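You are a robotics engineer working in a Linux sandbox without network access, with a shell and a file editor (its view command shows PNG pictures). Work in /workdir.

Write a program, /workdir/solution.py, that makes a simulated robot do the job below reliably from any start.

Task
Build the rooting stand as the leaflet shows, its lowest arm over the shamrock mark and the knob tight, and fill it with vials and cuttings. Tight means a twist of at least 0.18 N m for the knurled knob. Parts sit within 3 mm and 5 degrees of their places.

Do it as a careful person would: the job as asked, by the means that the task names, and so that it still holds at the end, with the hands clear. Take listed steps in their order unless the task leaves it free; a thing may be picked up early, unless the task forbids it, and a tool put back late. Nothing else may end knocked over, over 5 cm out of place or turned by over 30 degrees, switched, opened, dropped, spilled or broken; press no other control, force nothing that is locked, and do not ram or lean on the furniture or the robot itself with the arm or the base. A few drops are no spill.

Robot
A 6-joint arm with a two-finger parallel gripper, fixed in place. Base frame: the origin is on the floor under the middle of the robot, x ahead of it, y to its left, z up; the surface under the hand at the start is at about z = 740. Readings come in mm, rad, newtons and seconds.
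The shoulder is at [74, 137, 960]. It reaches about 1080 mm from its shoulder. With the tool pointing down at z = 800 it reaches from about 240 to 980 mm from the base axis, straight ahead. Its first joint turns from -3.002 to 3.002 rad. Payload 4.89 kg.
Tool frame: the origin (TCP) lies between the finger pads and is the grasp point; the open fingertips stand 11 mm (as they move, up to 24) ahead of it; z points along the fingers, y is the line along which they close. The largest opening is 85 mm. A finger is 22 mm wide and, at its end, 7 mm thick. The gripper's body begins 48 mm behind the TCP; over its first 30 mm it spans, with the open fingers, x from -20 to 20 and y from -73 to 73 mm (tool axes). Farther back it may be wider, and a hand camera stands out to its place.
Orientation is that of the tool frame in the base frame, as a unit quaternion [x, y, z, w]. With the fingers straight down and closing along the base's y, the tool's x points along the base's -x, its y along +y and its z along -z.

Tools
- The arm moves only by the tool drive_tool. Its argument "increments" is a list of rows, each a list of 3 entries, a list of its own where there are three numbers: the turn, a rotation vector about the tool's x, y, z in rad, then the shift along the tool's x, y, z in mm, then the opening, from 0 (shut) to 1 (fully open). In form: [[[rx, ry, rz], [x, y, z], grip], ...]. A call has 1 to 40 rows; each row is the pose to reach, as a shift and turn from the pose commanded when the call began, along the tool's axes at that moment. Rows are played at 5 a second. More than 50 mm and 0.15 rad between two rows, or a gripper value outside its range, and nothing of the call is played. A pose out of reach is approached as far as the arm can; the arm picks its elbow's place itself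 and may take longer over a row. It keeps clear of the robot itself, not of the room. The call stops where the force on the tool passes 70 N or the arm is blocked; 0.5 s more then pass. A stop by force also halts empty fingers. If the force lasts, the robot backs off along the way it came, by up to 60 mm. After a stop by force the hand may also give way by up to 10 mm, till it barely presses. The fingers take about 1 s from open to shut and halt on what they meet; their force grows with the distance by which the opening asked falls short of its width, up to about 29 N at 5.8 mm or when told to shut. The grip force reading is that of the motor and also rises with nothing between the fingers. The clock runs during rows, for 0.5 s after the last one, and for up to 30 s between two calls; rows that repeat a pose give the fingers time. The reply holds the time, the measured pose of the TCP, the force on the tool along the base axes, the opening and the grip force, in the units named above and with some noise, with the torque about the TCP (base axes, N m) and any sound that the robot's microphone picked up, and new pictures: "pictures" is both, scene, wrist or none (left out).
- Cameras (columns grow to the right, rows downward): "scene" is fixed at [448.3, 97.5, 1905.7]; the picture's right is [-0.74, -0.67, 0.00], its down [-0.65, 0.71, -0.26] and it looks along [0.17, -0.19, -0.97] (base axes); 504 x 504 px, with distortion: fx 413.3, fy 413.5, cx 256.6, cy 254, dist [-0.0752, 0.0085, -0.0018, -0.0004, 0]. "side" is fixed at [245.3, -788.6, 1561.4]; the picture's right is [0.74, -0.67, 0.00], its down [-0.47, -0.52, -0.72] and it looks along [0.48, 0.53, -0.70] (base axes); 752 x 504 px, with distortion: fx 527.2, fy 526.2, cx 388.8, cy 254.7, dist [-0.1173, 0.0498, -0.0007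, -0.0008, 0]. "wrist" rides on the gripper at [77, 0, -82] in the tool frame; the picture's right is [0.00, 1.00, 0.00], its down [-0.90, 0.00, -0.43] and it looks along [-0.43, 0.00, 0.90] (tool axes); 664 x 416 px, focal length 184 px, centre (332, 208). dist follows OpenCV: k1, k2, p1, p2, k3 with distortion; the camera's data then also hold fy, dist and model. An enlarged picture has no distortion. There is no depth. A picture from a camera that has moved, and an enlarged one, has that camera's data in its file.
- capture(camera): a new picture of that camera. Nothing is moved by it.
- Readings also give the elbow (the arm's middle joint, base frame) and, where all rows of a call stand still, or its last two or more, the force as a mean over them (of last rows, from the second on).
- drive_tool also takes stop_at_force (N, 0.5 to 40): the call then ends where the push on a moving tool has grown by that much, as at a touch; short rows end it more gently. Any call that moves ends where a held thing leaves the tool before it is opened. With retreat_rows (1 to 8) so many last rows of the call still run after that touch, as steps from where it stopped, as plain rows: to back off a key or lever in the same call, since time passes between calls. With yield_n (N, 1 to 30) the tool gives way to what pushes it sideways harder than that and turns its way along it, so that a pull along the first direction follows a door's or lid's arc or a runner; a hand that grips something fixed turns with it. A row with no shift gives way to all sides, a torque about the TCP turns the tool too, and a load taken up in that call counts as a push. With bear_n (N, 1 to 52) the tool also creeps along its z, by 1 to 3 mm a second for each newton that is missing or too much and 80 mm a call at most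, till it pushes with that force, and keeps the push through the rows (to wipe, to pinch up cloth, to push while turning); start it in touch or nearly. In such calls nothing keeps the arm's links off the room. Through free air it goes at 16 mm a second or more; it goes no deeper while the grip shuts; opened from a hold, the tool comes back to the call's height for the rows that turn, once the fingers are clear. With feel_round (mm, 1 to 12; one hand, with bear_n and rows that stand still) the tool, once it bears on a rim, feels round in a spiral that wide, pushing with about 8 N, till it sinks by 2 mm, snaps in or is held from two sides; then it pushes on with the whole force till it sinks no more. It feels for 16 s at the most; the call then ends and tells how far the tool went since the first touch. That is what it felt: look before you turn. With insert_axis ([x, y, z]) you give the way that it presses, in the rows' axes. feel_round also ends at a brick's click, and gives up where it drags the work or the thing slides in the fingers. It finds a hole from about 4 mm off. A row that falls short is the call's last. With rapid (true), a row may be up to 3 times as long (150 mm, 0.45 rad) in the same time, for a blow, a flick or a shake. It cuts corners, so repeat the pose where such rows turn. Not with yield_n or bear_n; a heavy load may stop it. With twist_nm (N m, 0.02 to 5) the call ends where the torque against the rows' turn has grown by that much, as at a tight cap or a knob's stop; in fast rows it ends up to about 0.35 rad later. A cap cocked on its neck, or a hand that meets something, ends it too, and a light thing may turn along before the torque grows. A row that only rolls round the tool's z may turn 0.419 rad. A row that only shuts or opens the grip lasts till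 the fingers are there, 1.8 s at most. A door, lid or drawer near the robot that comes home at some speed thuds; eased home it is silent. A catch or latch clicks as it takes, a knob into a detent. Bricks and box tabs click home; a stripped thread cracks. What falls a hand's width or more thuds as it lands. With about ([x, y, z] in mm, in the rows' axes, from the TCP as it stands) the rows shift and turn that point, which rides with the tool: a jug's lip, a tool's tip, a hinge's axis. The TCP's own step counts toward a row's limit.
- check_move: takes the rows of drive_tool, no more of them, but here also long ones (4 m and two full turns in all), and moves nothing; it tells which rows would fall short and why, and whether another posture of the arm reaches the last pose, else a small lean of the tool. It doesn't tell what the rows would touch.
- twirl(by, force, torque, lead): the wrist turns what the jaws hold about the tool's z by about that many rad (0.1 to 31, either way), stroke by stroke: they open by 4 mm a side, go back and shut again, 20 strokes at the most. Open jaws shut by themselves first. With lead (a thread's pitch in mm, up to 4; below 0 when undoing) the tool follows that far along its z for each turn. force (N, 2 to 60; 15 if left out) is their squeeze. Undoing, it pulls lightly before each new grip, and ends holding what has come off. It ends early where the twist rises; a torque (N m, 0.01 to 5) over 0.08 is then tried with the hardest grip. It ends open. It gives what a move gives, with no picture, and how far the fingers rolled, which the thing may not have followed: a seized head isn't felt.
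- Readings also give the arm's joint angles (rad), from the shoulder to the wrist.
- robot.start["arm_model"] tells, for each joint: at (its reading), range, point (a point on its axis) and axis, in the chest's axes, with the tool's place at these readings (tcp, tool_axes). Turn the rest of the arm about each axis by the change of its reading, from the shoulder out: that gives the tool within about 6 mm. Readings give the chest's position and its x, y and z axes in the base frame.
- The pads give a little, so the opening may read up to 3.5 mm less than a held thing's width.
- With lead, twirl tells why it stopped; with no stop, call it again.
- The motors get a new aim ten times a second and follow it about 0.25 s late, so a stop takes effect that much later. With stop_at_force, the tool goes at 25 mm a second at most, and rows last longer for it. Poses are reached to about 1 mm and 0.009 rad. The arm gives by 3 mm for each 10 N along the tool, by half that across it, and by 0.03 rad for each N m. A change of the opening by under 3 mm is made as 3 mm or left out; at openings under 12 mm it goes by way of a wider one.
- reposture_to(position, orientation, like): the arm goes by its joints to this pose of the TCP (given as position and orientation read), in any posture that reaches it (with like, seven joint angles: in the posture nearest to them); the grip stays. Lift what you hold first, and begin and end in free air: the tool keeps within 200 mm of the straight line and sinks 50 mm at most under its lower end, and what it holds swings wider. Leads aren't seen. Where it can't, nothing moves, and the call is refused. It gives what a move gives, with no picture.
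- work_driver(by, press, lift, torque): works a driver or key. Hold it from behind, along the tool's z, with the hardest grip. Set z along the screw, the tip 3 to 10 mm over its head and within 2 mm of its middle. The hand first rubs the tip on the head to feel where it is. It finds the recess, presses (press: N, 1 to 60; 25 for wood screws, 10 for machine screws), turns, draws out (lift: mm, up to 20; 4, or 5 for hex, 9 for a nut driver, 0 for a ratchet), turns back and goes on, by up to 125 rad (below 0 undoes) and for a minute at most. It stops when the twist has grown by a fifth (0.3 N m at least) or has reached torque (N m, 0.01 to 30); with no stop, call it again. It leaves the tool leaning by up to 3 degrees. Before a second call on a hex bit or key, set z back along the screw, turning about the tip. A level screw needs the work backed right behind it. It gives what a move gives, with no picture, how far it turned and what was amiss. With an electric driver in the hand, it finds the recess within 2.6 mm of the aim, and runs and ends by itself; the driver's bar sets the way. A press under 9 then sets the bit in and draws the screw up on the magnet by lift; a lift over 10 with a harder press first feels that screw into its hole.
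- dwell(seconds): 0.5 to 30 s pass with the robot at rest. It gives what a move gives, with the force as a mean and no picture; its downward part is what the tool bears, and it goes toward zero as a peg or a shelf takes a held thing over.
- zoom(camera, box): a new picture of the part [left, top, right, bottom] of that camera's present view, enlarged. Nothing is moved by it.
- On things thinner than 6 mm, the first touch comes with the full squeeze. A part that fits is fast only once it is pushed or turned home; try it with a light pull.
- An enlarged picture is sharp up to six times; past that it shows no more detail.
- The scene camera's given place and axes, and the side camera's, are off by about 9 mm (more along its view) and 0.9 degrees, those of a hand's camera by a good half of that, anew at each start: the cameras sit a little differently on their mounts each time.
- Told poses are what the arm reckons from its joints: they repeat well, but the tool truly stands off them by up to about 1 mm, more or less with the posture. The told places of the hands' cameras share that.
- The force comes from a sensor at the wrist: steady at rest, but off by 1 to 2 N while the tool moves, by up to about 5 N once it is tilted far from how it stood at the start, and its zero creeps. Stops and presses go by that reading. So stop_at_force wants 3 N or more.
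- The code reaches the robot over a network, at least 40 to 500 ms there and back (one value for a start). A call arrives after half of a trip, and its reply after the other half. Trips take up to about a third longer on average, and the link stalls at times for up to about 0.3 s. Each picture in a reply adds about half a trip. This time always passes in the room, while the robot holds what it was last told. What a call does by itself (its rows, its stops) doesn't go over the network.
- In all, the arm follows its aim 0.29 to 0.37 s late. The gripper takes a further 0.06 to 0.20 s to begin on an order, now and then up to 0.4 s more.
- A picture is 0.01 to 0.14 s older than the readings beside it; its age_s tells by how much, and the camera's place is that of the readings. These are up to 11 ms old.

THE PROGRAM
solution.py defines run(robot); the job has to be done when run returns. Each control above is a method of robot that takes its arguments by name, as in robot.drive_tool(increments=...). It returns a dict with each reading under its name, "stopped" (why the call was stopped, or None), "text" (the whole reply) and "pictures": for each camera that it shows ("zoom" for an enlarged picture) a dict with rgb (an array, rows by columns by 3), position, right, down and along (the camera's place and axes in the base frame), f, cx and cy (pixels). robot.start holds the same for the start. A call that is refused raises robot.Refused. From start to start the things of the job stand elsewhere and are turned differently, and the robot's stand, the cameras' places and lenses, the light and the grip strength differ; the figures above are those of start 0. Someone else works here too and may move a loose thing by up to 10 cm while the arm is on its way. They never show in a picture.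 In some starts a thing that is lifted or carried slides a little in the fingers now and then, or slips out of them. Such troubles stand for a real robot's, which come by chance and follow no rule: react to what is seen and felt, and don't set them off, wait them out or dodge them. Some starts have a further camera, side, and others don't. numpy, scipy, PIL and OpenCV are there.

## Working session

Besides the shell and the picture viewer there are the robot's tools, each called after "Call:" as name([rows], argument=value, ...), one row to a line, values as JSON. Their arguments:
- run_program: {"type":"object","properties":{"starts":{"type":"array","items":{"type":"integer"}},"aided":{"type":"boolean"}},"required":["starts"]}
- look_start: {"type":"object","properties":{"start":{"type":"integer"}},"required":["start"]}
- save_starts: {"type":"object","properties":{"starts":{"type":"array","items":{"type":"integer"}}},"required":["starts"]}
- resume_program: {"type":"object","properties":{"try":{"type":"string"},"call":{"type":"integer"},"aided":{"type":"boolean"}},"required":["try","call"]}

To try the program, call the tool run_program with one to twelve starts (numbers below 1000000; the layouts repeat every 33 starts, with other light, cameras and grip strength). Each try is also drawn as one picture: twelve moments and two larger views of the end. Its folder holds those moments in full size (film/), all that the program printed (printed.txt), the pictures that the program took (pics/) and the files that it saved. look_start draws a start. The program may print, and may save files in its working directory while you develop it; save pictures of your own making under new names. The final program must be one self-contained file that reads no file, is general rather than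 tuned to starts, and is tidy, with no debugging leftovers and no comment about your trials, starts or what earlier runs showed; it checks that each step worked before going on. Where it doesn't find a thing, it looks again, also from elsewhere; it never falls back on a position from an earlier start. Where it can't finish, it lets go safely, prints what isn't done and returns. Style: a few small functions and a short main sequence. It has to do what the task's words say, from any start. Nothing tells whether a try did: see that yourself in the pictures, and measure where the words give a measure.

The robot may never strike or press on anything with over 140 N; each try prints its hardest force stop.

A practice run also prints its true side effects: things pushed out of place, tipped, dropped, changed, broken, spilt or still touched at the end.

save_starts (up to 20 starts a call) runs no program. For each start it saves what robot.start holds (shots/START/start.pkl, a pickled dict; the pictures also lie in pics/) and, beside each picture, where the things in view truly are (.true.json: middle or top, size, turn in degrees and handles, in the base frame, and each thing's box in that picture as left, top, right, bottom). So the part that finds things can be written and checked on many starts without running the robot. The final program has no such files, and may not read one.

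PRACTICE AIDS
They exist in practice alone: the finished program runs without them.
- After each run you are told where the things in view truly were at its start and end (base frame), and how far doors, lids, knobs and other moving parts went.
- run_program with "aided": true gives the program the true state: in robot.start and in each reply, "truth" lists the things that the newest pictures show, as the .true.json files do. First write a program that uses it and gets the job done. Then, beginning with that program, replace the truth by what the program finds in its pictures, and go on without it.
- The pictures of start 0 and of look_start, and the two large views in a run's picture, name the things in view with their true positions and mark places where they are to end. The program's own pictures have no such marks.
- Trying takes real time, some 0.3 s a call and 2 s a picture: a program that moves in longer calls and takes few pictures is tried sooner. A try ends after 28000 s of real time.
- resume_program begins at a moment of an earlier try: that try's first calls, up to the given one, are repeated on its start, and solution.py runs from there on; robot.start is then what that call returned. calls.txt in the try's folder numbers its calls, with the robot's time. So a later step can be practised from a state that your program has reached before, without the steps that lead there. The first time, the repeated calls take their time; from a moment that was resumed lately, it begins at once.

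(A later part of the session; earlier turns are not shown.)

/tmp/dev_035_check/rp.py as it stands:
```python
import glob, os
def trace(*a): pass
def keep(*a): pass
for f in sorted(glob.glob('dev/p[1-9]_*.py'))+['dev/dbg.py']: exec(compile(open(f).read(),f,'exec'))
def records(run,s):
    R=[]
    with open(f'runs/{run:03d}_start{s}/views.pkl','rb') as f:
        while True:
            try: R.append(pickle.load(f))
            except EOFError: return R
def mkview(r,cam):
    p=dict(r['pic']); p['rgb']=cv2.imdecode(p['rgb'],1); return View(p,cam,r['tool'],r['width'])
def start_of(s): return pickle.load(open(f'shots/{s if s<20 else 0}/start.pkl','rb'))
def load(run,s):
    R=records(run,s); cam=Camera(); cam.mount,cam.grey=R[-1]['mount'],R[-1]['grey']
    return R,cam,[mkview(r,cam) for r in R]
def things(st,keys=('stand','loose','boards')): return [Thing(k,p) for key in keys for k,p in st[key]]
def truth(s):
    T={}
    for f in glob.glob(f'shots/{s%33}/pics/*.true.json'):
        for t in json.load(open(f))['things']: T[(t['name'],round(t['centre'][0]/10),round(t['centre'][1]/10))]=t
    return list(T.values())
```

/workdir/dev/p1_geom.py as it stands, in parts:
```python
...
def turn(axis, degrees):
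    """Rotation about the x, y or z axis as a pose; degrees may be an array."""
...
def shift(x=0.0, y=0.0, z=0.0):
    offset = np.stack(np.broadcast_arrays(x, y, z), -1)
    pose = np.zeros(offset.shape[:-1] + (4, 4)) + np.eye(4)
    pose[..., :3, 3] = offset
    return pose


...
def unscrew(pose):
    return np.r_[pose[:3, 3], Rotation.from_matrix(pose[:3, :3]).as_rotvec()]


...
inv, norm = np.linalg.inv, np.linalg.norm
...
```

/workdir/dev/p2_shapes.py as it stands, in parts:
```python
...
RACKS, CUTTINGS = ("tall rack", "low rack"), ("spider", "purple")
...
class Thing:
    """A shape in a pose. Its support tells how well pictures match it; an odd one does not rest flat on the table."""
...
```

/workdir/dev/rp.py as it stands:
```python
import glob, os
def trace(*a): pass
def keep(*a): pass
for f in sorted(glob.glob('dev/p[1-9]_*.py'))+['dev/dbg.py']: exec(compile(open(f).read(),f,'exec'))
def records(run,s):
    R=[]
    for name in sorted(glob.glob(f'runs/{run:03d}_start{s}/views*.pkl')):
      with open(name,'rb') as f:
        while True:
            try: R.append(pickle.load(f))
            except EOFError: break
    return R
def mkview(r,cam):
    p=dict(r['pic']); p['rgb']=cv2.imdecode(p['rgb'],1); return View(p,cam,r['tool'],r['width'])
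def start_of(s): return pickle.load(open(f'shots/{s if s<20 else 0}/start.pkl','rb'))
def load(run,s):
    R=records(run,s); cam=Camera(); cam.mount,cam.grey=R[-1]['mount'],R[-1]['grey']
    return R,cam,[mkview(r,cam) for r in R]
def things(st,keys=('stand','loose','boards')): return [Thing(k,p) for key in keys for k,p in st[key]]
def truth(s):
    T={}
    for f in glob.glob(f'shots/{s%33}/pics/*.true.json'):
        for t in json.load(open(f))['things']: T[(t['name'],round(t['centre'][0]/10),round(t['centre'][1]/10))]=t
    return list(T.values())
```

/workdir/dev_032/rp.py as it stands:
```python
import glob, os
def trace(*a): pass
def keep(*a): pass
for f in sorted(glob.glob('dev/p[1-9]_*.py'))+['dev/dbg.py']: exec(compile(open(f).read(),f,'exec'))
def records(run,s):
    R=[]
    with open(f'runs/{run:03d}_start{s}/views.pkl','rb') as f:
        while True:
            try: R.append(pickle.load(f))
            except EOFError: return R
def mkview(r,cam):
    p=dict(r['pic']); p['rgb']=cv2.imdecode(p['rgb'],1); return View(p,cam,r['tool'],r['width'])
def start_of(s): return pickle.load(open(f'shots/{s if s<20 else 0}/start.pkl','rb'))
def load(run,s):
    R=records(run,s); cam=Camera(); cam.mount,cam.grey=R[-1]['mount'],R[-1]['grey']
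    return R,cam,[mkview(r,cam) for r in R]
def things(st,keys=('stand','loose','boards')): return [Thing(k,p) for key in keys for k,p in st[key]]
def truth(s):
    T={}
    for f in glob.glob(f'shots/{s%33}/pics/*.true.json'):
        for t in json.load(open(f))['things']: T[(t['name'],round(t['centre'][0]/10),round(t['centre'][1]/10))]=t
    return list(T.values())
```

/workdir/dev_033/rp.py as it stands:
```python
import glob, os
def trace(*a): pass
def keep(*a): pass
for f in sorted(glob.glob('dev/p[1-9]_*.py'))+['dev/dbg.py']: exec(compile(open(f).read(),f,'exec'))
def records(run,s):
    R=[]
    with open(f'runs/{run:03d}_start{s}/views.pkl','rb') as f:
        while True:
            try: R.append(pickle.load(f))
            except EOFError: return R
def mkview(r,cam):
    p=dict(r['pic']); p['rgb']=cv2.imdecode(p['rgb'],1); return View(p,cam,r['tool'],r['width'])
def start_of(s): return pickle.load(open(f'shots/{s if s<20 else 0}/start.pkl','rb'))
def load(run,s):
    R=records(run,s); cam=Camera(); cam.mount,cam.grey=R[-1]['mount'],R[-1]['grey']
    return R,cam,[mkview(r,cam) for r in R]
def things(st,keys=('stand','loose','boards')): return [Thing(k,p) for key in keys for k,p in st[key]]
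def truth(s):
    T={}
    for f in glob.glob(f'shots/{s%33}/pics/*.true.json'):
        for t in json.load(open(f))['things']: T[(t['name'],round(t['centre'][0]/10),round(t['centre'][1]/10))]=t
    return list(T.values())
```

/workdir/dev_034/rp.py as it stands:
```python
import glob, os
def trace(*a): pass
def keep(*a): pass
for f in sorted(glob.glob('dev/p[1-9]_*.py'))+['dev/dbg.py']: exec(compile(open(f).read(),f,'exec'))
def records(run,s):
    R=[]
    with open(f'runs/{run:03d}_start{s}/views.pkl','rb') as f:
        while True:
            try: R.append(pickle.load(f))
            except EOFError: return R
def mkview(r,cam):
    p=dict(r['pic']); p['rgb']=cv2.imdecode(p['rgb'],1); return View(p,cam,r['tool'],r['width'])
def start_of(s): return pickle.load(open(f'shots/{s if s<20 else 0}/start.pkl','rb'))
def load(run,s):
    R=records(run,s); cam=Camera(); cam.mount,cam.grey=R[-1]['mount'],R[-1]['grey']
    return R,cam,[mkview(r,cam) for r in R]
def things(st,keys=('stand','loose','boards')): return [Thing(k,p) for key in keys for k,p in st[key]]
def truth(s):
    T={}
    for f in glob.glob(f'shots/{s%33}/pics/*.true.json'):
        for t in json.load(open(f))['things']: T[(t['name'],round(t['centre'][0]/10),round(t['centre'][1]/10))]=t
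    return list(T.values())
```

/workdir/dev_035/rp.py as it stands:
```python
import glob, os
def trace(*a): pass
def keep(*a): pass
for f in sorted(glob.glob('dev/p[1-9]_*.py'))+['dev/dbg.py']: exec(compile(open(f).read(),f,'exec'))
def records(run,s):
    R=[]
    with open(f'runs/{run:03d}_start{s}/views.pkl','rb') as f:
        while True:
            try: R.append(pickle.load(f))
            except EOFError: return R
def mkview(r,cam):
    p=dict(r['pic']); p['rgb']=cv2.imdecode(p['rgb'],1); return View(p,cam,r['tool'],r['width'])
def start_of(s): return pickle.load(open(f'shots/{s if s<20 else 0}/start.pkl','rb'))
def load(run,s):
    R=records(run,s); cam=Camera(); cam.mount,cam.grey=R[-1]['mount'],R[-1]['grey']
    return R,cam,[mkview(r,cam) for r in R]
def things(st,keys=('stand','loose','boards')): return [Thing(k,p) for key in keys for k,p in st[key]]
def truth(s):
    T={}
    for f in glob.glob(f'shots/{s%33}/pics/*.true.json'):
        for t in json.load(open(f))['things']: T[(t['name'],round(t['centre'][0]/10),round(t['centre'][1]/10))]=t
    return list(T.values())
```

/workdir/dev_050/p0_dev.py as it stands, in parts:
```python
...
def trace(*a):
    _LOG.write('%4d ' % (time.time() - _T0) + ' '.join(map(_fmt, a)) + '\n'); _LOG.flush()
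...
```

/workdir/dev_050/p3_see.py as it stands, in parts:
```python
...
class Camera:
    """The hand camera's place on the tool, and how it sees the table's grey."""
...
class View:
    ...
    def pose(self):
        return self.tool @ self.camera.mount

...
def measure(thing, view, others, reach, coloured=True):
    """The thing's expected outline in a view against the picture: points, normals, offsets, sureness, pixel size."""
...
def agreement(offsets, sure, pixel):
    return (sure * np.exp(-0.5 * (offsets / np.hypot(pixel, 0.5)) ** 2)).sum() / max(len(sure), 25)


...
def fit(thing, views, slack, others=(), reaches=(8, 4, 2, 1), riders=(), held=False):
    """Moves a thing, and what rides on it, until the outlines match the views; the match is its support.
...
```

```bash
cd /workdir; grep -v "view " runs/065_start166/trace.txt | sed -n '/STEP 16 purple 1/,/STEP 17/p' | cut -c1-230 | grep -v "play .* w .* t [0-9.]*  $" | head -50; echo; grep -v "view " runs/065_start176/trace.txt | sed -n '/STEP 13 vial 0/,/STEP 14/p' | grep -v "  play" | cut -c1-200 | head -80
```

```text
1962 STEP 16 purple 1
1963 choice purple [511.0, 479.0, 770.0] cost 4.39 grip 1.81 place 0.33 tilt 90 at [-18.0, 0.0, 13.0]
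1965 homing 0.87 True [-0.94, -0.02, 0.5] []
1967 homing 0.83 True [0.02, 0.1, -0.38] []
1974 pinch 27.50 [27.50 0.10] 25.20 0.60
1983 load 0.94 0.94 [-0.46, -0.17, 1.16] [-0.0, 0.45, 0.25]
1990   play 6 [288.10 481.00 936.10] miss [0.66, 0.2, 0.39] [-0.17, -0.05, -0.08] F [-2.0, 0.7, -1.1] T [-0.06 0.17 0.30] w 24.50 0.00 t 1471.60 stopped in row 6: the held thing left the tool; the commanded pose is now the measure
1991 load 0.19 0.58 [2.15, 1.52, -4.39] [-0.6, 12.42, -4.07]
2002 stand 0.53 [0.64, 0.2, 0.17] 0.09
2002 host 0.04 [0.08, 0.06, 0.0] [0.0, -0.0, 0.0]
2002 load 0.69 0.69 [-0.0, 0.02, -0.16] [-0.01, 0.14, -0.06]
2012   play 25 3.50 [247.20 511.30 902.70] miss [16.9, -1.44, -4.38] [0.19, 0.12, 0.09] F [-1.5, 1.1, -1.0] T [-0.07 0.11 0.31] w 25.20 0.90 t 1494.30 stopped in row 16: the force on the tool changed by as much as was asked; the c
2012 slid [0.51, -0.1, 19.21] [0.1, -0.5, 0.1]
2027   play 12 3.50 [247.50 511.20 899.40] miss [13.75, -1.06, -3.46] [-0.18, -0.17, -0.14] F [-1.2, 1.2, -1.1] T [-0.08 0.12 0.29] w 25.20 2.10 t 1497.80 stopped in row 5: the force on the tool changed by as much as was asked; th
2027 slid [0.81, -0.2, 15.91] [0.4, -0.4, 0.0]
2037 SETBACK it did not go home
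2037 STEP 16 purple 2
2048 stand 0.60 [0.77, -1.11, 0.05] -0.11
2048 host 0.00 [-0.0, 0.0, 0.0] [0.0, 0.0, 0.0]
2049 load 0.21 0.21 [1.29, 0.04, 1.48] [-0.0, 0.41, -0.02]
2066   play 24 3.50 [236.30 517.10 896.40] miss [10.91, -1.51, -2.07] [0.26, 0.15, 0.02] F [0.0, 0.4, -2.2] T [-0.30 0.02 0.05] w 25.20 0.90 t 1521.40 stopped in row 18: the force on the tool changed by as much as was asked; the c
2066 slid [0.78, -0.37, 12.88] [-0.3, 0.3, -0.3]
2076   play 9 3.50 [236.00 517.70 892.30] miss [6.76, -0.28, -2.16] [-0.15, 0.11, 0.01] F [0.1, 0.5, -2.1] T [-0.30 0.02 0.02] w 25.20 1.10 t 1525.00 stopped in row 6: the force on the tool changed by as much as was asked; the com
2076 slid [0.48, 0.23, 8.78] [-0.2, 0.4, -0.2]
2099 SETBACK the stand is not to be seen
2099 STEP 16 purple 3
2111 stand 0.54 [-0.28, 0.3, 0.04] 0.59
2111 host 0.00 [0.0, -0.0, 0.0] [-0.0, -0.0, -0.0]
2111 load 0.04 0.83 [0.98, -0.91, 6.85] [0.46, 1.84, 1.94]
2118 slid [0.68, 0.29, 2.4] [-0.2, 0.0, 1.3]
2130 seated purple 1 0.45 [0.07, 0.92, -0.02] [0.2, -0.03, 0.01]
2130 STEP 17 spider 0

1555 STEP 13 vial 0
1556 choice vial [731.0, 596.0, 776.0] cost 1.32 grip 1.15 place 0.13 tilt -9 at [2.0, 0.0, 87.0]
1558 homing 0.89 True [-0.95, 0.23, -0.0] []
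1560 homing 0.78 True [-0.41, 0.29, -0.2] []
1567 load 0.44 0.60 [-6.04, 1.44, 4.95] [-1.88, -1.62, 0.29]
1576 stand 0.64 [-0.22, -0.02, -0.29] 0.07
1576 host 0.81 [-0.1, -0.19, -0.13] [0.05, 0.06, 0.27]
1576 load 0.61 0.61 [0.25, -0.14, -0.21] [0.08, 0.1, -0.01]
1583 slid [-0.11, -0.15, 56.07] [0.6, 0.0, 0.9]
1589 slid [-0.61, 0.15, 56.37] [1.0, 0.3, 1.0]
1595 slid [0.39, 0.35, 55.17] [0.9, -0.2, 0.4]
1600 slid [0.09, 0.15, 55.27] [0.6, 0.3, 1.2]
1608 slid [0.09, 0.45, 54.97] [0.7, 0.2, 0.9]
1616 slid [-0.01, 0.35, 54.87] [0.8, 1.3, 1.2]
1638 slid [0.69, 1.05, 11.17] [0.7, -0.2, -0.1]
1643 SETBACK it did not go home
1643 STEP 13 vial 1
1652 stand 0.71 [0.01, -0.66, 0.0] -0.20
1652 host 0.85 [0.1, -0.24, -0.08] [0.02, 0.02, 0.3]
1652 load 0.15 0.15 [-0.23, 0.01, -0.06] [0.02, -0.0, -0.0]
1663 slid [0.76, 1.02, 10.88] [1.0, 0.0, 1.2]
1668 slid [1.06, 0.72, 10.68] [0.2, 0.0, 0.4]
1675 slid [1.46, 1.22, 10.78] [0.8, -0.1, 0.9]
1681 slid [1.26, 1.32, 10.98] [0.6, 0.1, 0.1]
1689 slid [1.66, 1.62, 10.58] [0.7, 0.4, 1.2]
1697 slid [2.26, 1.72, 10.28] [1.0, 0.0, 0.9]
1709 slid [2.76, 2.32, 9.98] [0.9, 0.9, 1.4]
1748 stand moved 0.58 [350.75, 666.54, 739.64] [-0.17, 0.79, 0.06, 0.0, -0.0, 0.0]
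1748 SETBACK it did not go home
1748 STEP 13 vial 2
1760 stand 0.87 [-0.05, 0.3, -0.0] 0.06
1760 host 0.95 [0.04, 0.05, 0.01] [-0.03, 0.01, 0.02]
1761 load 0.18 0.18 [-0.27, 0.07, -0.19] [0.0, 0.01, -0.0]
1771 slid [0.01, 0.41, 11.28] [-0.2, 0.8, 1.4]
1777 slid [0.11, 0.41, 11.28] [-0.4, 0.7, 0.4]
1784 slid [0.01, 0.71, 11.08] [0.0, 0.4, 0.1]
1791 slid [0.01, 0.61, 11.38] [-0.4, 0.7, 0.2]
1796 slid [-0.59, 1.31, 11.08] [-0.2, 0.0, 0.5]
1805 slid [-0.49, 1.41, 11.18] [-0.2, 0.7, 0.2]
1813 slid [-0.79, 2.01, 11.08] [0.2, 0.5, 0.6]
1850 stand moved 0.57 [350.55, 666.11, 739.97] [-0.42, -0.37, 0.34, 0.0, 0.0, -0.0]
1850 SETBACK it did not go home
1850 STEP 13 vial 3
1855 put down vial [131.58, 589.77, 740.08] 0.00
1881 map [[arm [320.0, 686.0, 852.0] 0.92] [arm [331.0, 635.0, 880.0] 0.95] [vial [288.0, 707.0, 834.0] 0.00] [vial [78.0, 595.0, 754.0] 0.87] [spider [259.0, 458.0, 756.0] 0.93]]
1881 STEP 13 vial 4
1882 choice vial [252.0, 291.0, 776.0] cost 1.51 grip 1.15 place 0.14 tilt 9 at [-2.0, 0.0, 87.0]
1885 homing 0.88 True [0.54, 0.37, 0.01] []
1887 homing 0.84 True [0.18, 0.69, -0.04] []
1894 load 0.71 0.71 [0.46, -0.17, -0.45] [-0.16, -0.01, -0.03]
1905 stand 0.84 [0.45, 0.04, -0.01] -0.05
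1906 host 0.95 [0.07, 0.07, 0.01] [0.0, -0.0, -0.03]
1906 load 0.63 0.63 [0.04, -0.11, -0.14] [-0.23, 0.02, -0.04]
1919 slid [0.3, 0.5, 0.39] [-0.1, 0.1, 1.5]
1923 seated vial 1 0.77 [-0.36, 0.41, -0.01] [-0.17, -0.14, -0.02]
1923 STEP 14 vial 0
```

```bash
cd /workdir; sed -n '/STEP 13 vial 0/,/STEP 13 vial 2/p' runs/065_start176/trace.txt | cut -c1-200 | head -48; cat dev/show.py
```

```text
1555 STEP 13 vial 0
1556 choice vial [731.0, 596.0, 776.0] cost 1.32 grip 1.15 place 0.13 tilt -9 at [2.0, 0.0, 87.0]
1558   play 17 [630.50 590.50 950.80] miss [1.88, 0.51, 0.6] [-0.27, -0.25, -0.08] F [0.9, 0.0, -1.0] T [0.02 0.14 0.01] w 44.00 0.00 t 958.50  
1558 view 108
1558 homing 0.89 True [-0.95, 0.23, -0.0] []
1559   play 8 [731.60 587.10 872.70] miss [-0.0, -1.38, -0.99] [0.35, -0.08, 0.16] F [0.6, -0.4, -0.6] T [0.05 0.07 0.00] w 44.00 0.00 t 961.00  
1560 view 109
1560 homing 0.78 True [-0.41, 0.29, -0.2] []
1561   play 3 [730.40 590.20 856.70] miss [-0.56, 0.48, 0.09] [-0.11, 0.3, 0.29] F [0.9, -0.3, -1.1] T [0.06 0.14 0.02] w 44.00 0.10 t 962.60  
1562   play 8 5 [731.20 593.90 826.90] miss [0.47, -0.23, 0.11] [0.16, -0.03, -0.39] F [0.6, 0.0, -0.2] T [0.01 0.08 0.02] w 44.00 0.10 t 964.90  
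1563   play 3 [731.30 593.80 827.00] miss [0.08, -0.1, -0.11] [-0.24, -0.41, 0.1] F [0.5, -0.2, -0.4] T [0.03 0.08 0.03] w 29.20 19.40 t 967.20  
1564   play 3 [731.30 593.80 827.00] miss [-0.0, -0.0, 0.0] [-0.0, -0.0, -0.0] F [0.6, 0.0, -0.4] T [0.01 0.10 0.03] w 29.20 19.60 t 968.60  
1566   play 10 12 [731.30 593.90 871.70] miss [-0.05, 0.0, 0.31] [-0.16, 0.0, 0.01] F [1.1, -0.4, -1.5] T [0.07 0.17 0.00] w 29.20 19.40 t 971.30  
1567 view 110
1567 load 0.44 0.60 [-6.04, 1.44, 4.95] [-1.88, -1.62, 0.29]
1571   play 16 [308.80 598.50 1055.30] miss [-0.99, 1.25, 2.08] [0.42, 0.16, 0.07] F [0.9, 0.2, -1.0] T [0.00 0.13 0.01] w 29.20 19.00 t 975.60  
1571 view 111
1573   play 5 [354.00 597.70 1018.80] miss [-0.26, 0.49, -0.36] [-0.22, -0.02, 0.12] F [0.2, 0.0, -1.1] T [-0.01 0.02 -0.01] w 29.20 19.40 t 977.60  
1573 view 112
1575   play 5 [265.10 591.00 1015.40] miss [0.73, -0.3, 0.14] [-0.14, -0.1, 0.11] F [1.0, 0.3, -1.0] T [-0.02 0.14 -0.01] w 29.20 19.30 t 979.50  
1575 view 113
1576 stand 0.64 [-0.22, -0.02, -0.29] 0.07
1576 host 0.81 [-0.1, -0.19, -0.13] [0.05, 0.06, 0.27]
1576 load 0.61 0.61 [0.25, -0.14, -0.21] [0.08, 0.1, -0.01]
1578   play 5 [310.90 597.80 998.50] miss [-0.59, -0.73, 0.13] [0.19, 0.19, -0.22] F [0.1, -0.1, -1.3] T [0.01 0.00 0.00] w 29.20 19.90 t 982.20  
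1583   play 33 5 [310.10 597.00 972.60] miss [-7.84, -1.69, -58.02] [-0.12, -0.15, -0.11] F [0.7, -0.1, -0.4] T [0.07 0.07 0.01] w 29.20 18.70 t 985.00 stopped in row 11: the force on the tool changed
1583 slid [-0.11, -0.15, 56.07] [0.6, 0.0, 0.9]
1586   play 2 [310.20 597.30 973.70] miss [-0.31, -0.03, -0.06] [0.19, 0.19, -0.22] F [0.5, -0.1, -0.7] T [0.02 0.06 0.00] w 29.20 19.40 t 986.10  
1589   play 26 5 [309.60 597.30 972.90] miss [-8.36, -1.26, -58.26] [0.19, 0.19, -0.22] F [1.1, 0.2, -0.3] T [0.01 0.12 0.02] w 29.20 19.10 t 987.50 stopped in row 4: the force on the tool changed by 
1589 slid [-0.61, 0.15, 56.37] [1.0, 0.3, 1.0]
1591   play 2 [309.60 597.20 973.60] miss [0.17, 0.17, 0.27] [-0.08, -0.13, 0.46] F [0.9, 0.0, -1.1] T [0.02 0.13 0.01] w 29.20 19.30 t 988.60  
1595   play 26 7 [310.60 597.50 971.70] miss [-7.95, -2.64, -57.07] [-0.08, -0.13, 0.46] F [1.0, -0.3, -0.9] T [0.06 0.15 0.00] w 28.70 18.00 t 990.10 stopped in row 4: the force on the tool changed b
1595 slid [0.39, 0.35, 55.17] [0.9, -0.2, 0.4]
1596   play 2 [309.90 597.00 973.50] miss [0.29, 0.84, -0.87] [-0.12, -0.15, -0.11] F [0.6, 0.3, -1.2] T [-0.03 0.11 0.00] w 28.70 18.00 t 991.20  
1600   play 26 9 [310.30 597.30 971.80] miss [-7.74, -1.34, -57.24] [-0.12, -0.15, -0.11] F [0.7, 0.2, -0.1] T [-0.01 0.13 0.00] w 28.70 18.20 t 992.90 stopped in row 5: the force on the tool changed 
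1600 slid [0.09, 0.15, 55.27] [0.6, 0.3, 1.2]
1603   play 2 [310.10 597.10 972.70] miss [0.23, 0.31, 0.06] [0.19, 0.19, -0.22] F [0.9, 0.3, -1.2] T [-0.03 0.12 0.01] w 28.70 18.40 t 994.00  
1608   play 26 11 [310.30 597.60 971.50] miss [-8.09, -1.71, -56.87] [0.19, 0.19, -0.22] F [0.8, 0.1, -0.4] T [0.04 0.07 0.01] w 28.70 18.60 t 995.70 stopped in row 5: the force on the tool changed by
1608 slid [0.09, 0.45, 54.97] [0.7, 0.2, 0.9]
1610   play 2 [310.90 597.00 972.50] miss [0.66, -0.45, -0.08] [-0.08, -0.13, 0.46] F [0.3, 0.2, -1.0] T [-0.02 0.05 -0.01] w 28.70 18.70 t 996.80  
1616   play 25 14 [310.20 597.50 971.40] miss [-7.7, -1.56, -56.83] [-0.1, -0.14, 0.13] F [0.9, 1.2, -0.1] T [-0.05 0.10 -0.02] w 28.70 19.00 t 998.60 stopped in row 6: the force on the tool changed b
1616 slid [-0.01, 0.35, 54.87] [0.8, 1.3, 1.2]
1619   play 2 [310.40 597.50 972.10] miss [0.24, -0.06, 0.27] [0.2, 0.2, -0.05] F [1.0, 0.7, -0.9] T [-0.09 0.12 -0.01] w 28.70 18.60 t 999.80  
1638   play 25 17 [310.90 598.20 927.70] miss [-2.32, -1.04, -13.45] [-0.02, -0.38, 0.05] F [0.8, -0.3, -1.4] T [0.06 0.12 0.01] w 26.90 18.20 t 1004.80 stopped in row 22: the force on the tool change
1638 slid [0.69, 1.05, 11.17] [0.7, -0.2, -0.1]
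1639   play 2 [310.70 597.30 928.90] miss [0.81, 0.36, -0.32] [-0.13, 0.35, -0.03] F [0.8, 0.0, -1.4] T [0.03 0.12 0.00] w 26.90 17.90 t 1005.90  
1643   play 15 15 [310.90 597.50 1001.40] miss [-0.17, -0.21, 0.16] [0.01, 0.0, 0.16] F [1.0, 0.4, -1.6] T [-0.04 0.15 0.00] w 26.90 18.00 t 1009.60  
1643 SETBACK it did not go home
exec(open('dev/rp.py').read())
def show(run,s,n,R=None,reach=1.5):
    R=R or records(run,s); r=R[n]; cam=Camera(); cam.mount,cam.grey=r['mount'],r['grey']; v=mkview(r,cam)
    T=things(r['state'])+([Thing(r['load'][0],r['tool']@r['load'][1])] if r['load'] else [])
    im=overlay(v,[t for t in T if t.kind!='leaflet'],reach,1,T); cv2.putText(im,f'{s}:{n}',(5,20),0,.7,(255,255,0),2); return im
if sys.argv[0].endswith("show.py"):
    ims=[]; C={}
    for a in sys.argv[2:]:
        s,ns=a.split(':'); R=records(int(sys.argv[1]),int(s)); ims+=[show(0,s,int(n),R) for n in ns.split(',')]
    sheet(ims,'pics/a.png',3 if len(ims)!=4 else 2)
```

```bash
cd /workdir; python3 dev/show.py 65 176:109,110,112,113,114,115
```

```text
(no output)
```

View /workdir/pics/a.png

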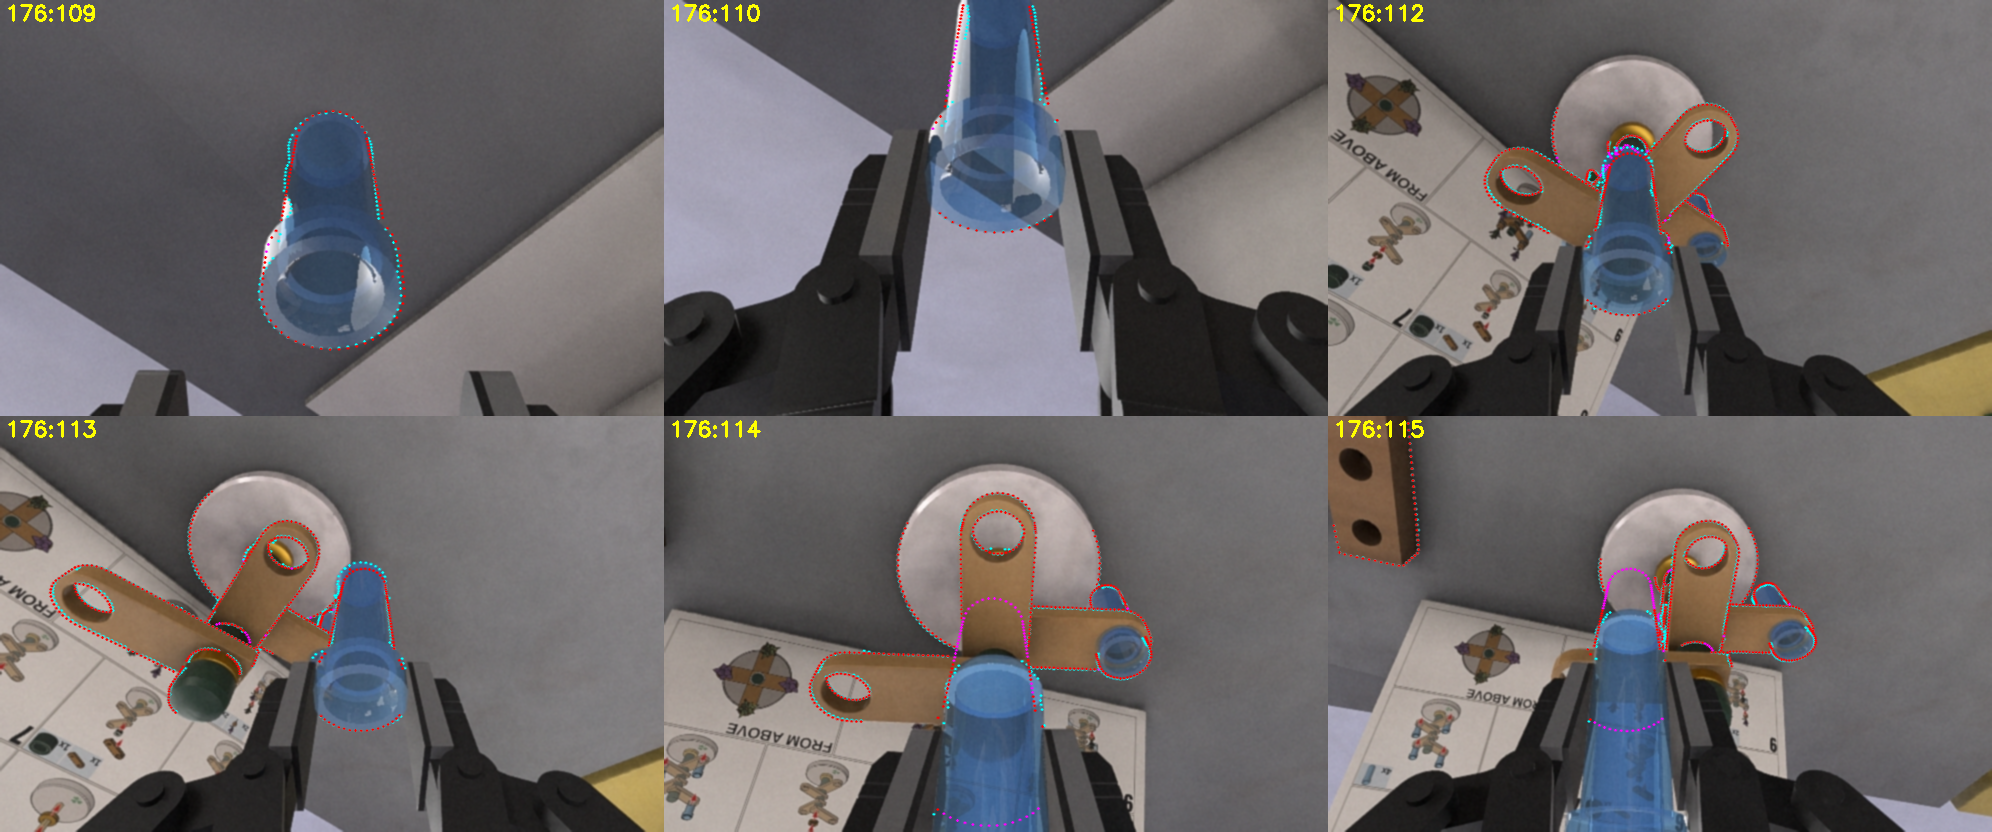

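```bash
cd /workdir; python3 - <<'EOF'
import glob,re
n=0
for f in sorted(glob.glob('runs/06[0-5]_*/trace.txt')):
    L=open(f).read().split('\n'); step=''; view=None; alarm=False
    for i,l in enumerate(L):
        w=l.split()
        if len(w)<2: continue
        if w[1]=='STEP': step=' '.join(w[2:])
        if w[1]=='view': view=w[2]
        if w[1]=='play': alarm='left the tool' in l
        if w[1]=='load':
            n+=1
            if w[2]!=w[3] or float(w[3])<0.45: print(f[5:17],step,'v',view,'ALARM' if alarm else '',' '.join(w[2:]))
print(n)
EOF
grep -c "did not go home" runs/06[0-5]_*/trace.txt | grep -v ":0"
```

```text
060_start106 10 knob 0 v 84  0.17 0.17 [-0.17, -0.04, 0.05] [0.01, 0.0, -0.0]
060_start106 18 purple 0 v 138 ALARM 0.06 0.57 [-5.4, 2.4, 0.18] [-1.85, 3.23, -6.16]
060_start106 18 purple 1 v 144  0.25 0.80 [-5.67, -1.52, 0.57] [1.2, 1.99, 5.46]
060_start106 18 purple 2 v 151  0.74 0.93 [-2.25, -0.63, 3.12] [-0.13, 4.59, 1.4]
060_start106 18 purple 3 v 154  0.05 0.05 [-0.5, 0.02, -0.55] [0.0, -0.05, -0.01]
060_start106 18 purple 5 v 161  0.17 0.65 [-4.75, -1.38, 4.08] [1.57, -18.01, -3.09]
060_start117 10 knob 0 v 81  0.44 0.44 [-0.42, -0.09, 0.0] [0.02, -0.02, 0.0]
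060_start117 10 knob 0 v 83  0.41 0.41 [-0.06, -0.1, 0.04] [0.01, -0.02, 0.0]
060_start117 15 spider 0 v 115  0.69 0.94 [-0.51, 0.86, 0.6] [-0.65, 0.76, 2.11]
060_start132 16 purple 0 v 146  0.69 0.92 [-0.64, 1.09, 1.1] [-0.7, 0.11, 2.15]
060_start132 17 spider 1 v 160  0.51 0.96 [-0.54, 1.23, -0.2] [-1.29, 0.59, 2.59]
060_start132 18 purple 0 v 167  0.50 0.68 [-1.4, 0.99, 1.3] [0.64, 1.94, 1.73]
060_start133 15 spider 0 v 116  0.74 0.94 [-2.29, -0.77, 2.78] [0.2, 0.28, 1.15]
060_start135 10 knob 0 v 91  0.32 0.32 [-0.21, -0.03, 0.0] [0.0, -0.02, 0.0]
060_start136 10 knob 0 v 94  0.30 0.30 [-0.26, -0.02, 0.13] [0.01, 0.0, 0.0]
060_start137 6 arm 0 v 64  0.35 0.72 [5.43, 1.44, 0.94] [-0.3, 4.29, -0.87]
060_start137 10 knob 0 v 100  0.44 0.44 [-0.13, 0.09, 0.03] [-0.02, -0.01, 0.0]
060_start137 10 knob 0 v 102  0.29 0.29 [-0.01, 0.04, -0.08] [0.0, -0.01, -0.0]
060_start138 15 spider 0 v 116  0.62 0.94 [-1.41, 1.52, 2.8] [-0.22, 3.35, 0.84]
060_start140 0 collar 0 v 22  0.58 0.86 [3.05, -1.39, 1.02] [2.22, 30.88, 1.31]
060_start140 10 knob 0 v 91  0.17 0.17 [-0.3, -0.04, -0.13] [0.01, -0.01, 0.0]
064_start106 3 spacer 0 v 40  0.55 0.68 [-0.17, -0.64, 0.98] [-0.01, 1.92, -0.1]
064_start106 10 knob 0 v 84  0.21 0.21 [-0.03, -0.03, 0.01] [0.01, 0.0, 0.0]
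064_start106 17 spider 0 v 130  0.69 0.94 [-1.79, -0.78, 2.16] [0.5, -0.76, 1.66]
064_start106 18 purple 0 v 137  0.76 0.91 [-0.35, -0.69, 0.29] [0.29, -0.78, 1.0]
064_start116 10 knob 0 v 89  0.32 0.32 [-0.41, -0.07, 0.46] [0.01, -0.0, -0.0]
064_start134 10 knob 1 v 89  0.42 0.42 [-0.48, -0.1, 0.88] [0.01, -0.01, 0.0]
064_start134 10 knob 1 v 91  0.44 0.44 [-0.98, -0.08, 1.12] [0.0, -0.02, 0.0]
064_start134 18 purple 1 v 145  0.49 0.88 [-1.16, 0.58, 1.08] [-0.35, 2.98, -1.76]
064_start139 3 spacer 0 v 40  0.54 0.68 [2.3, 0.33, 2.04] [0.19, 12.26, 0.1]
064_start139 10 knob 0 v 84  0.36 0.36 [-0.27, -0.0, -0.09] [0.0, 0.0, 0.0]
064_start139 17 spider 0 v 130  0.73 0.95 [-1.58, -0.61, 1.84] [0.2, -1.53, 1.24]
064_start143 5 spacer 0 v 50  0.52 0.78 [0.13, 0.88, -1.44] [0.82, -3.3, 0.85]
064_start143 15 spider 0 v 114  0.00 0.00 [0.0, -0.0, 0.0] [0.0, -0.0, -0.0]
064_start143 15 spider 0 v 115  0.00 0.00 [-0.0, 0.0, -0.0] [-0.0, 0.0, 0.0]
064_start145 7 spacer 0 v 64  0.44 0.44 [-0.86, -0.05, 0.49] [-0.0, 0.0, -0.0]
064_start148 16 purple 0 v 132  0.74 0.86 [-0.3, 0.27, 0.45] [-0.26, 2.55, -1.39]
064_start149 10 knob 0 v 95  0.34 0.34 [-0.19, -0.01, 0.28] [-0.01, -0.0, 0.0]
065_start165 15 spider 0 v 119  0.79 0.94 [-3.04, -0.34, 3.2] [0.29, -0.52, 0.96]
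065_start166 10 knob 0 v 108  0.31 0.31 [0.18, -0.1, -0.23] [0.0, 0.03, 0.0]
065_start166 16 purple 1 v 149 ALARM 0.19 0.58 [2.15, 1.52, -4.39] [-0.6, 12.42, -4.07]
065_start166 16 purple 2 v 154  0.21 0.21 [1.29, 0.04, 1.48] [-0.0, 0.41, -0.02]
065_start166 16 purple 3 v 160  0.04 0.83 [0.98, -0.91, 6.85] [0.46, 1.84, 1.94]
065_start167 1 sleeve 0 v 28  0.36 0.58 [-0.37, -0.02, 1.4] [1.16, 0.37, 1.56]
065_start167 5 spacer 0 v 52  0.50 0.82 [-0.59, 1.21, 1.03] [0.15, -0.38, 0.03]
065_start167 7 spacer 0 v 64  0.52 0.65 [-2.3, 0.56, 2.04] [0.08, -1.73, 0.04]
065_start167 10 knob 0 v 82  0.52 0.69 [-3.15, 0.4, 2.3] [-0.32, -6.74, 0.06]
065_start167 10 knob 1 v 89  0.48 0.66 [0.54, 0.87, -0.2] [-1.14, 6.25, -0.01]
065_start167 10 knob 2 v 96  0.31 0.31 [-0.36, 0.07, -0.72] [-0.02, 0.0, 0.0]
065_start167 10 knob 2 v 98  0.18 0.18 [-0.39, 0.02, -0.37] [-0.0, -0.0, 0.0]
065_start167 15 spider 0 v 130  0.63 0.88 [0.29, 0.71, 0.3] [-0.13, -0.98, -1.27]
065_start167 16 purple 0 v 137  0.27 0.71 [-1.92, 0.72, 2.03] [-0.75, -2.2, -1.73]
065_start167 17 spider 0 v 144  0.50 0.72 [-2.29, 0.67, 2.99] [-0.38, 0.68, -1.08]
065_start168 10 knob 0 v 84  0.38 0.38 [-0.26, -0.09, 0.29] [0.01, -0.01, -0.0]
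065_start168 14 vial 0 v 109  0.49 0.62 [-0.56, -0.74, -0.48] [-0.17, -1.17, 0.06]
065_start168 17 spider 0 v 131 ALARM 0.72 0.85 [-0.65, -0.47, 0.12] [0.37, 5.74, -0.78]
065_start168 17 spider 1 v 138  0.60 0.88 [0.43, -1.04, -1.38] [1.04, -2.6, -1.8]
065_start169 10 knob 0 v 88  0.37 0.37 [-0.21, 0.01, -0.03] [0.0, -0.01, -0.0]
065_start170 10 knob 0 v 114  0.28 0.28 [-0.2, -0.03, 0.09] [0.01, -0.0, -0.0]
065_start170 18 purple 1 v 174  0.41 0.41 [-0.02, -0.06, 0.15] [0.01, 0.08, 0.03]
065_start176 1 sleeve 0 v 29  0.51 0.66 [1.16, 0.03, 5.5] [-0.46, 6.9, -0.39]
065_start176 1 sleeve 1 v 38  0.54 0.67 [1.38, -0.16, 4.93] [0.01, 6.49, 0.22]
065_start176 13 vial 0 v 110  0.44 0.60 [-6.04, 1.44, 4.95] [-1.88, -1.62, 0.29]
065_start176 13 vial 1 v 116  0.15 0.15 [-0.23, 0.01, -0.06] [0.02, -0.0, -0.0]
065_start176 13 vial 2 v 125  0.18 0.18 [-0.27, 0.07, -0.19] [0.0, 0.01, -0.0]
065_start176 15 spider 0 v 152  0.00 0.00 [0.0, 0.0, 0.0] [0.0, -0.0, -0.0]
065_start176 15 spider 0 v 153  0.00 0.00 [0.0, -0.0, 0.0] [-0.0, -0.0, -0.0]
065_start177 1 sleeve 0 v 28  0.49 0.65 [1.0, -0.03, 6.2] [-0.44, 7.49, -0.54]
065_start177 15 spider 0 v 132 ALARM 0.76 0.89 [0.92, -0.05, -1.77] [-0.03, 4.14, 0.28]
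065_start177 16 purple 0 v 146  0.56 0.81 [-0.4, 0.09, 1.54] [-0.2, 6.33, -0.64]
065_start179 10 knob 0 v 83  0.42 0.42 [-0.34, -0.01, 0.28] [0.01, 0.0, 0.0]
065_start179 17 spider 1 v 136  0.55 0.95 [-1.21, 1.12, 2.07] [-0.92, 5.69, 2.47]
065_start183 14 vial 0 v 120  0.41 0.41 [0.2, -0.03, -0.29] [-0.05, 0.01, 0.01]
065_start184 18 purple 0 v 145 ALARM 0.18 0.63 [-5.13, 0.61, -4.88] [-0.22, 5.75, -1.37]
065_start184 18 purple 0 v 146  0.37 0.37 [0.4, 0.01, 0.3] [-0.0, -0.07, -0.02]
1363
runs/060_start106/trace.txt:1
runs/062_start134/trace.txt:1
runs/065_start166/trace.txt:1
runs/065_start176/trace.txt:3
```

```bash
cd /workdir; cat > dev/t67.py <<'EOF'
exec(open('dev/rp.py').read())
import re,sys
np.set_printoptions(precision=1,suppress=True,linewidth=200)
def plain(thing,views,reach=2.5):
    out=[]
    for v in views:
        out.append(np.column_stack(measure(Thing(thing.kind,v.tool@inv(views[-1].tool)@thing.pose),v,(),reach,coloured=False)[2:]))
    return agreement(*np.vstack(out).T)
cases=[]
for f in sorted(glob.glob('runs/0[56][0-9]_*/trace.txt')):
    if not glob.glob(f.replace('trace.txt','views*.pkl')): continue
    L=open(f).read().split('\n'); step=''; view=None; multi=False
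    for l in L:
        w=l.split()
        if len(w)<2: continue
        if w[1]=='STEP': step=w[3]
        if w[1]=='view': view=int(w[2]); multi=False
        if w[1]=='stand': multi=True
        if w[1]=='load' and w[2]!=w[3] and not multi and step not in CUTTINGS: cases.append((int(f[5:8]),int(f.split('start')[1].split('/')[0]),view))
print(len(cases)); last=None
for run,s,n in cases:
    if last!=(run,s): R=records(run,s); last=(run,s)
    if n>=len(R) or not R[n]['load']: continue
    r=R[n]; cam=Camera(); cam.mount,cam.grey=r['mount'],r['grey']; views=[mkview(r,cam)]
    kind,lp=r['load']; tool=r['tool']; start=Thing(kind,tool@lp)
    refit=lambda pose,slack,reaches: fit(Thing(kind,pose),views,slack,reaches=reaches,held=True)
    best=refit(start.pose,(2,.3,2,.5,.8,.5),(3,2,1))
    G=[refit(shift(z=-drop)@tool@turn('y',sw)@lp,(5,.5,5,2,12,2),(8,4,2,1)) for drop,sw in ((0,0),(7,0),(0,-15),(0,15),(0,-30),(0,30))]
    rv=max(G,key=lambda g:g.support)
    print(run,s,n,kind,'col %.2f %.2f'%(best.support,rv.support),'plain start %.2f narrow %.2f rival %.2f'%(plain(start,views),plain(best,views),plain(rv,views)),(inv(tool)@rv.pose-lp)[:3,3],np.degrees(unscrew(inv(tool)@rv.pose@inv(lp))[3:]),flush=True)
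EOF
time python3 dev/t67.py
```

```text
19
50 72 27 sleeve col 0.52 0.65 plain start 0.77 narrow 0.91 rival 0.97 [ 1.2  0.2 -1.6] [-0.1  1.3 -0.1]
51 105 28 sleeve col 0.45 0.62 plain start 0.85 narrow 0.80 rival 0.61 [ 1.5 -0.   7.6] [-0.3  9.2 -0.4]
51 117 115 vial col 0.49 0.62 plain start 0.55 narrow 0.56 rival 0.52 [6.8 0.3 0.1] [-0.1 10.4 -0. ]
51 74 35 sleeve col 0.54 0.67 plain start 0.62 narrow 0.69 rival 0.94 [ 1.4 -0.7 -1.4] [ 0.   1.2 -0. ]
53 102 113 vial col 0.51 0.65 plain start 0.56 narrow 0.62 rival 0.49 [-1.2  0.9  4.5] [-0.9  2.4  0. ]
53 112 28 sleeve col 0.50 0.66 plain start 0.75 narrow 0.82 rival 0.59 [1.4 0.1 4.3] [-0.7  6.2 -0.9]
60 137 64 arm col 0.35 0.72 plain start 0.53 narrow 0.63 rival 0.80 [5.4 1.4 0.9] [-0.3  4.3 -0.9]
60 140 22 collar col 0.56 0.83 plain start 0.30 narrow 0.51 rival 0.79 [-0.3 -1.3  2.8] [0.1 4.1 0.7]
64 106 40 spacer col 0.55 0.68 plain start 0.58 narrow 0.61 rival 0.82 [-0.2 -0.6  1. ] [-0.   1.9 -0.1]
64 139 40 spacer col 0.54 0.68 plain start 0.72 narrow 0.79 rival 0.48 [2.3 0.3 2. ] [ 0.2 12.3  0.1]
64 143 50 spacer col 0.52 0.78 plain start 0.41 narrow 0.47 rival 0.79 [ 0.1  0.9 -1.4] [ 0.8 -3.3  0.8]
65 167 28 sleeve col 0.36 0.58 plain start 0.43 narrow 0.51 rival 0.72 [-0.4 -0.   1.4] [1.2 0.4 1.6]
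65 167 52 spacer col 0.50 0.82 plain start 0.40 narrow 0.46 rival 0.96 [-0.6  1.2  1. ] [ 0.2 -0.4  0. ]
65 167 64 spacer col 0.52 0.65 plain start 0.61 narrow 0.67 rival 0.84 [-2.3  0.6  2. ] [ 0.1 -1.7  0. ]
65 167 82 knob col 0.52 0.69 plain start 0.49 narrow 0.55 rival 0.70 [-3.1  0.4  2.3] [-0.3 -6.7  0.1]
65 167 89 knob col 0.48 0.66 plain start 0.47 narrow 0.52 rival 0.89 [ 0.5  0.9 -0.2] [-1.1  6.3 -0. ]
65 168 109 vial col 0.49 0.62 plain start 0.46 narrow 0.56 rival 0.74 [-0.6 -0.7 -0.5] [-0.2 -1.2  0.1]
65 176 110 vial col 0.44 0.60 plain start 0.58 narrow 0.60 rival 0.50 [-6.   1.4  5. ] [-1.9 -1.6  0.3]
65 177 28 sleeve col 0.49 0.65 plain start 0.80 narrow 0.84 rival 0.65 [ 1.  -0.   6.2] [-0.4  7.5 -0.5]
real	0m3.059s
user	0m2.641s
sys	0m0.710s
```

```bash
cd /workdir; sed -i 's/and step not in CUTTINGS/and step in CUTTINGS/; s/best=refit(start.pose,(2,.3,2,.5,.8,.5)/best=refit(start.pose,(2,.3,2,.5,2,.5)/' dev/t67.py; python3 dev/t67.py | awk '{ if ($13+0.03 > $15+0 || 1) print }' | tail -62 | cut -c1-130 | awk '{n=$12; r=$14; if (r<n+0.05) print; else c++} END {print c, "clearly better"}'
python3 - <<'EOF'
import glob,collections
C=collections.defaultdict(collections.Counter)
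for f in sorted(glob.glob('/workdir/runs/0[56][0-9]_*/trace.txt')):
    n=0; step=''; hs=[]
    for l in open(f):
        w=l.split()
        if len(w)<2: continue
        if w[1]=='slid': n+=1; hs.append(float(w[4].strip('],')))
        elif w[1] in('seated','SETBACK','STEP') and n:
            C[step][(n,'ok' if w[1]=='seated' else 'x')]+=1
            if n>3: print(f[14:26],step,hs,w[1])
            n=0; hs=[]
        if w[1]=='STEP': step=w[3]
for k,v in C.items(): print(k,sorted(v.items()))
EOF
```

```text
46
53 107 131 spider col 0.43 0.75 plain start 0.37 narrow 0.51 rival 0.50 [-4.   0.8  3. ] [ -1.3 -19.6   1.6]
45 clearly better
050_start36/ collar [2.77, 2.77, 2.27, 2.57, 2.57, 2.37, 2.27] seated
050_start67/ vial [58.55, 58.55, 58.25, 57.75, 57.25, 52.25, 50.65] SETBACK
050_start72/ collar [4.96, 2.36, 2.06, 2.16, 2.36, 2.36, 2.16] seated
050_start74/ collar [2.48, 2.38, 2.38, 2.08, 1.98] seated
050_start80/ arm [40.93, 39.83, 35.03, -0.77] seated
050_start85/ arm [65.72, 42.72, 26.82, -1.68] seated
051_start100 washer [2.32, 2.12, 2.02, 1.92] seated
051_start110 collar [2.27, 2.17, 2.37, 2.17, 2.07, 2.07, 1.97] seated
051_start117 collar [2.42, 2.02, 2.02, 1.92] seated
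053_start102 collar [2.17, 2.37, 2.27, 2.17, 2.17, 2.07, 1.87] seated
053_start106 collar [2.16, 2.16, 2.06, 2.06, 1.76] seated
053_start107 sleeve [136.32, 114.52, 113.52, 115.32, 108.32, 42.02, -0.78] seated
053_start107 arm [69.43, 69.33, 69.73, 68.03, 0.13] seated
053_start107 spacer [57.09, 56.19, 38.99, 38.49, -0.51] seated
053_start107 washer [5.3, 4.3, 2.7, 0.6] seated
053_start111 collar [2.06, 2.16, 2.16, 1.86] seated
053_start112 sleeve [139.28, 139.48, 138.68, 136.88, 137.08, 111.08, -1.32] seated
053_start113 arm [40.0, 37.0, 7.9, 4.7, -0.5] seated
053_start150 sleeve [136.79, 39.99, 14.79, -0.41] seated
060_start117 collar [2.63, 2.63, 2.33, 2.43, 2.53, 2.13, 2.53] seated
060_start132 sleeve [110.44, 105.04, 101.64, -0.26] seated
060_start132 spacer [31.1, 30.3, 26.5, 21.6, 21.4, 19.7, -0.7] seated
060_start135 collar [2.33, 2.33, 2.43, 2.23, 2.43, 2.53, 2.43] seated
060_start135 spacer [83.4, 83.7, 74.4, -1.4] seated
060_start136 sleeve [136.92, 33.02, 27.82, -0.08] seated
060_start137 vial [3.84, 3.94, 4.04, 4.04, 3.74, 3.94, 3.94] seated
060_start140 collar [2.47, 2.17, 2.17, 2.07, 1.97] seated
060_start140 spacer [85.53, 85.23, 85.13, 31.13, 0.23] seated
060_start141 washer [3.56, 3.06, 2.56, 1.16] seated
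062_start134 collar [4.45, 4.55, 4.35, 4.55, 4.25, 4.45, 4.15] SETBACK
062_start134 collar [4.62, 4.22, 4.72, 4.42, 4.32, 4.42, 4.22] SETBACK
064_start145 washer [2.01, 2.21, 2.21, 2.01, 2.11, 2.01, 2.01] seated
064_start147 washer [2.47, 2.37, 2.37, 2.27, 2.17, 2.27, 2.17] seated
064_start148 sleeve [138.22, 137.52, 111.52, 90.62, 0.32] seated
064_start148 arm [94.76, 91.36, 55.16, -1.34] seated
064_start149 vial [2.84, 2.84, 2.74, 2.54, 2.34, 2.34, 2.24] seated
065_start165 sleeve [136.74, 137.44, 116.34, -0.26] seated
065_start166 sleeve [139.89, 139.79, 126.79, 82.09, 2.69, 2.39, 2.59] seated
065_start167 sleeve [28.39, 26.79, 18.19, -0.51] seated
065_start167 spacer [84.93, 74.33, 59.43, 44.13, 30.73, -0.27] seated
065_start167 spacer [28.33, 28.23, 28.13, -1.67] seated
065_start168 collar [150.88, 149.78, 90.98, 0.78] seated
065_start168 sleeve [2.29, 2.29, 2.29, 2.29, 2.29, 2.19, 2.39] seated
065_start168 arm [2.3, 2.3, 2.3, 2.3, 2.3, 2.3, 2.3] seated
065_start168 washer [6.46, 5.66, 3.46, 3.16, 0.76] seated
065_start176 sleeve [141.97, 142.07, 141.67, 141.87, 140.57, -0.63] seated
065_start176 vial [56.07, 56.37, 55.17, 55.27, 54.97, 54.87, 11.17] SETBACK
065_start176 vial [10.88, 10.68, 10.78, 10.98, 10.58, 10.28, 9.98] SETBACK
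065_start176 vial [11.28, 11.28, 11.08, 11.38, 11.08, 11.18, 11.08] SETBACK
065_start184 collar [147.97, 147.77, 96.37, -0.83] seated
collar [((1, 'ok'), 36), ((2, 'ok'), 13), ((3, 'ok'), 9), ((4, 'ok'), 4), ((5, 'ok'), 3), ((7, 'ok'), 6), ((7, 'x'), 2)]
arm [((1, 'ok'), 222), ((2, 'ok'), 38), ((3, 'ok'), 14), ((4, 'ok'), 3), ((5, 'ok'), 2), ((7, 'ok'), 1)]
spacer [((1, 'ok'), 185), ((2, 'ok'), 12), ((3, 'ok'), 7), ((4, 'ok'), 2), ((5, 'ok'), 2), ((6, 'ok'), 1), ((7, 'ok'), 1)]
washer [((1, 'ok'), 57), ((2, 'ok'), 5), ((3, 'ok'), 2), ((4, 'ok'), 3), ((5, 'ok'), 1), ((7, 'ok'), 2)]
vial [((1, 'ok'), 275), ((2, 'ok'), 2), ((3, 'ok'), 1), ((7, 'ok'), 2), ((7, 'x'), 4)]
spider [((1, 'ok'), 137), ((2, 'ok'), 1)]
purple [((1, 'ok'), 138), ((2, 'x'), 4)]
sleeve [((1, 'ok'), 50), ((2, 'ok'), 7), ((3, 'ok'), 4), ((4, 'ok'), 5), ((5, 'ok'), 1), ((6, 'ok'), 1), ((7, 'ok'), 4)]
```

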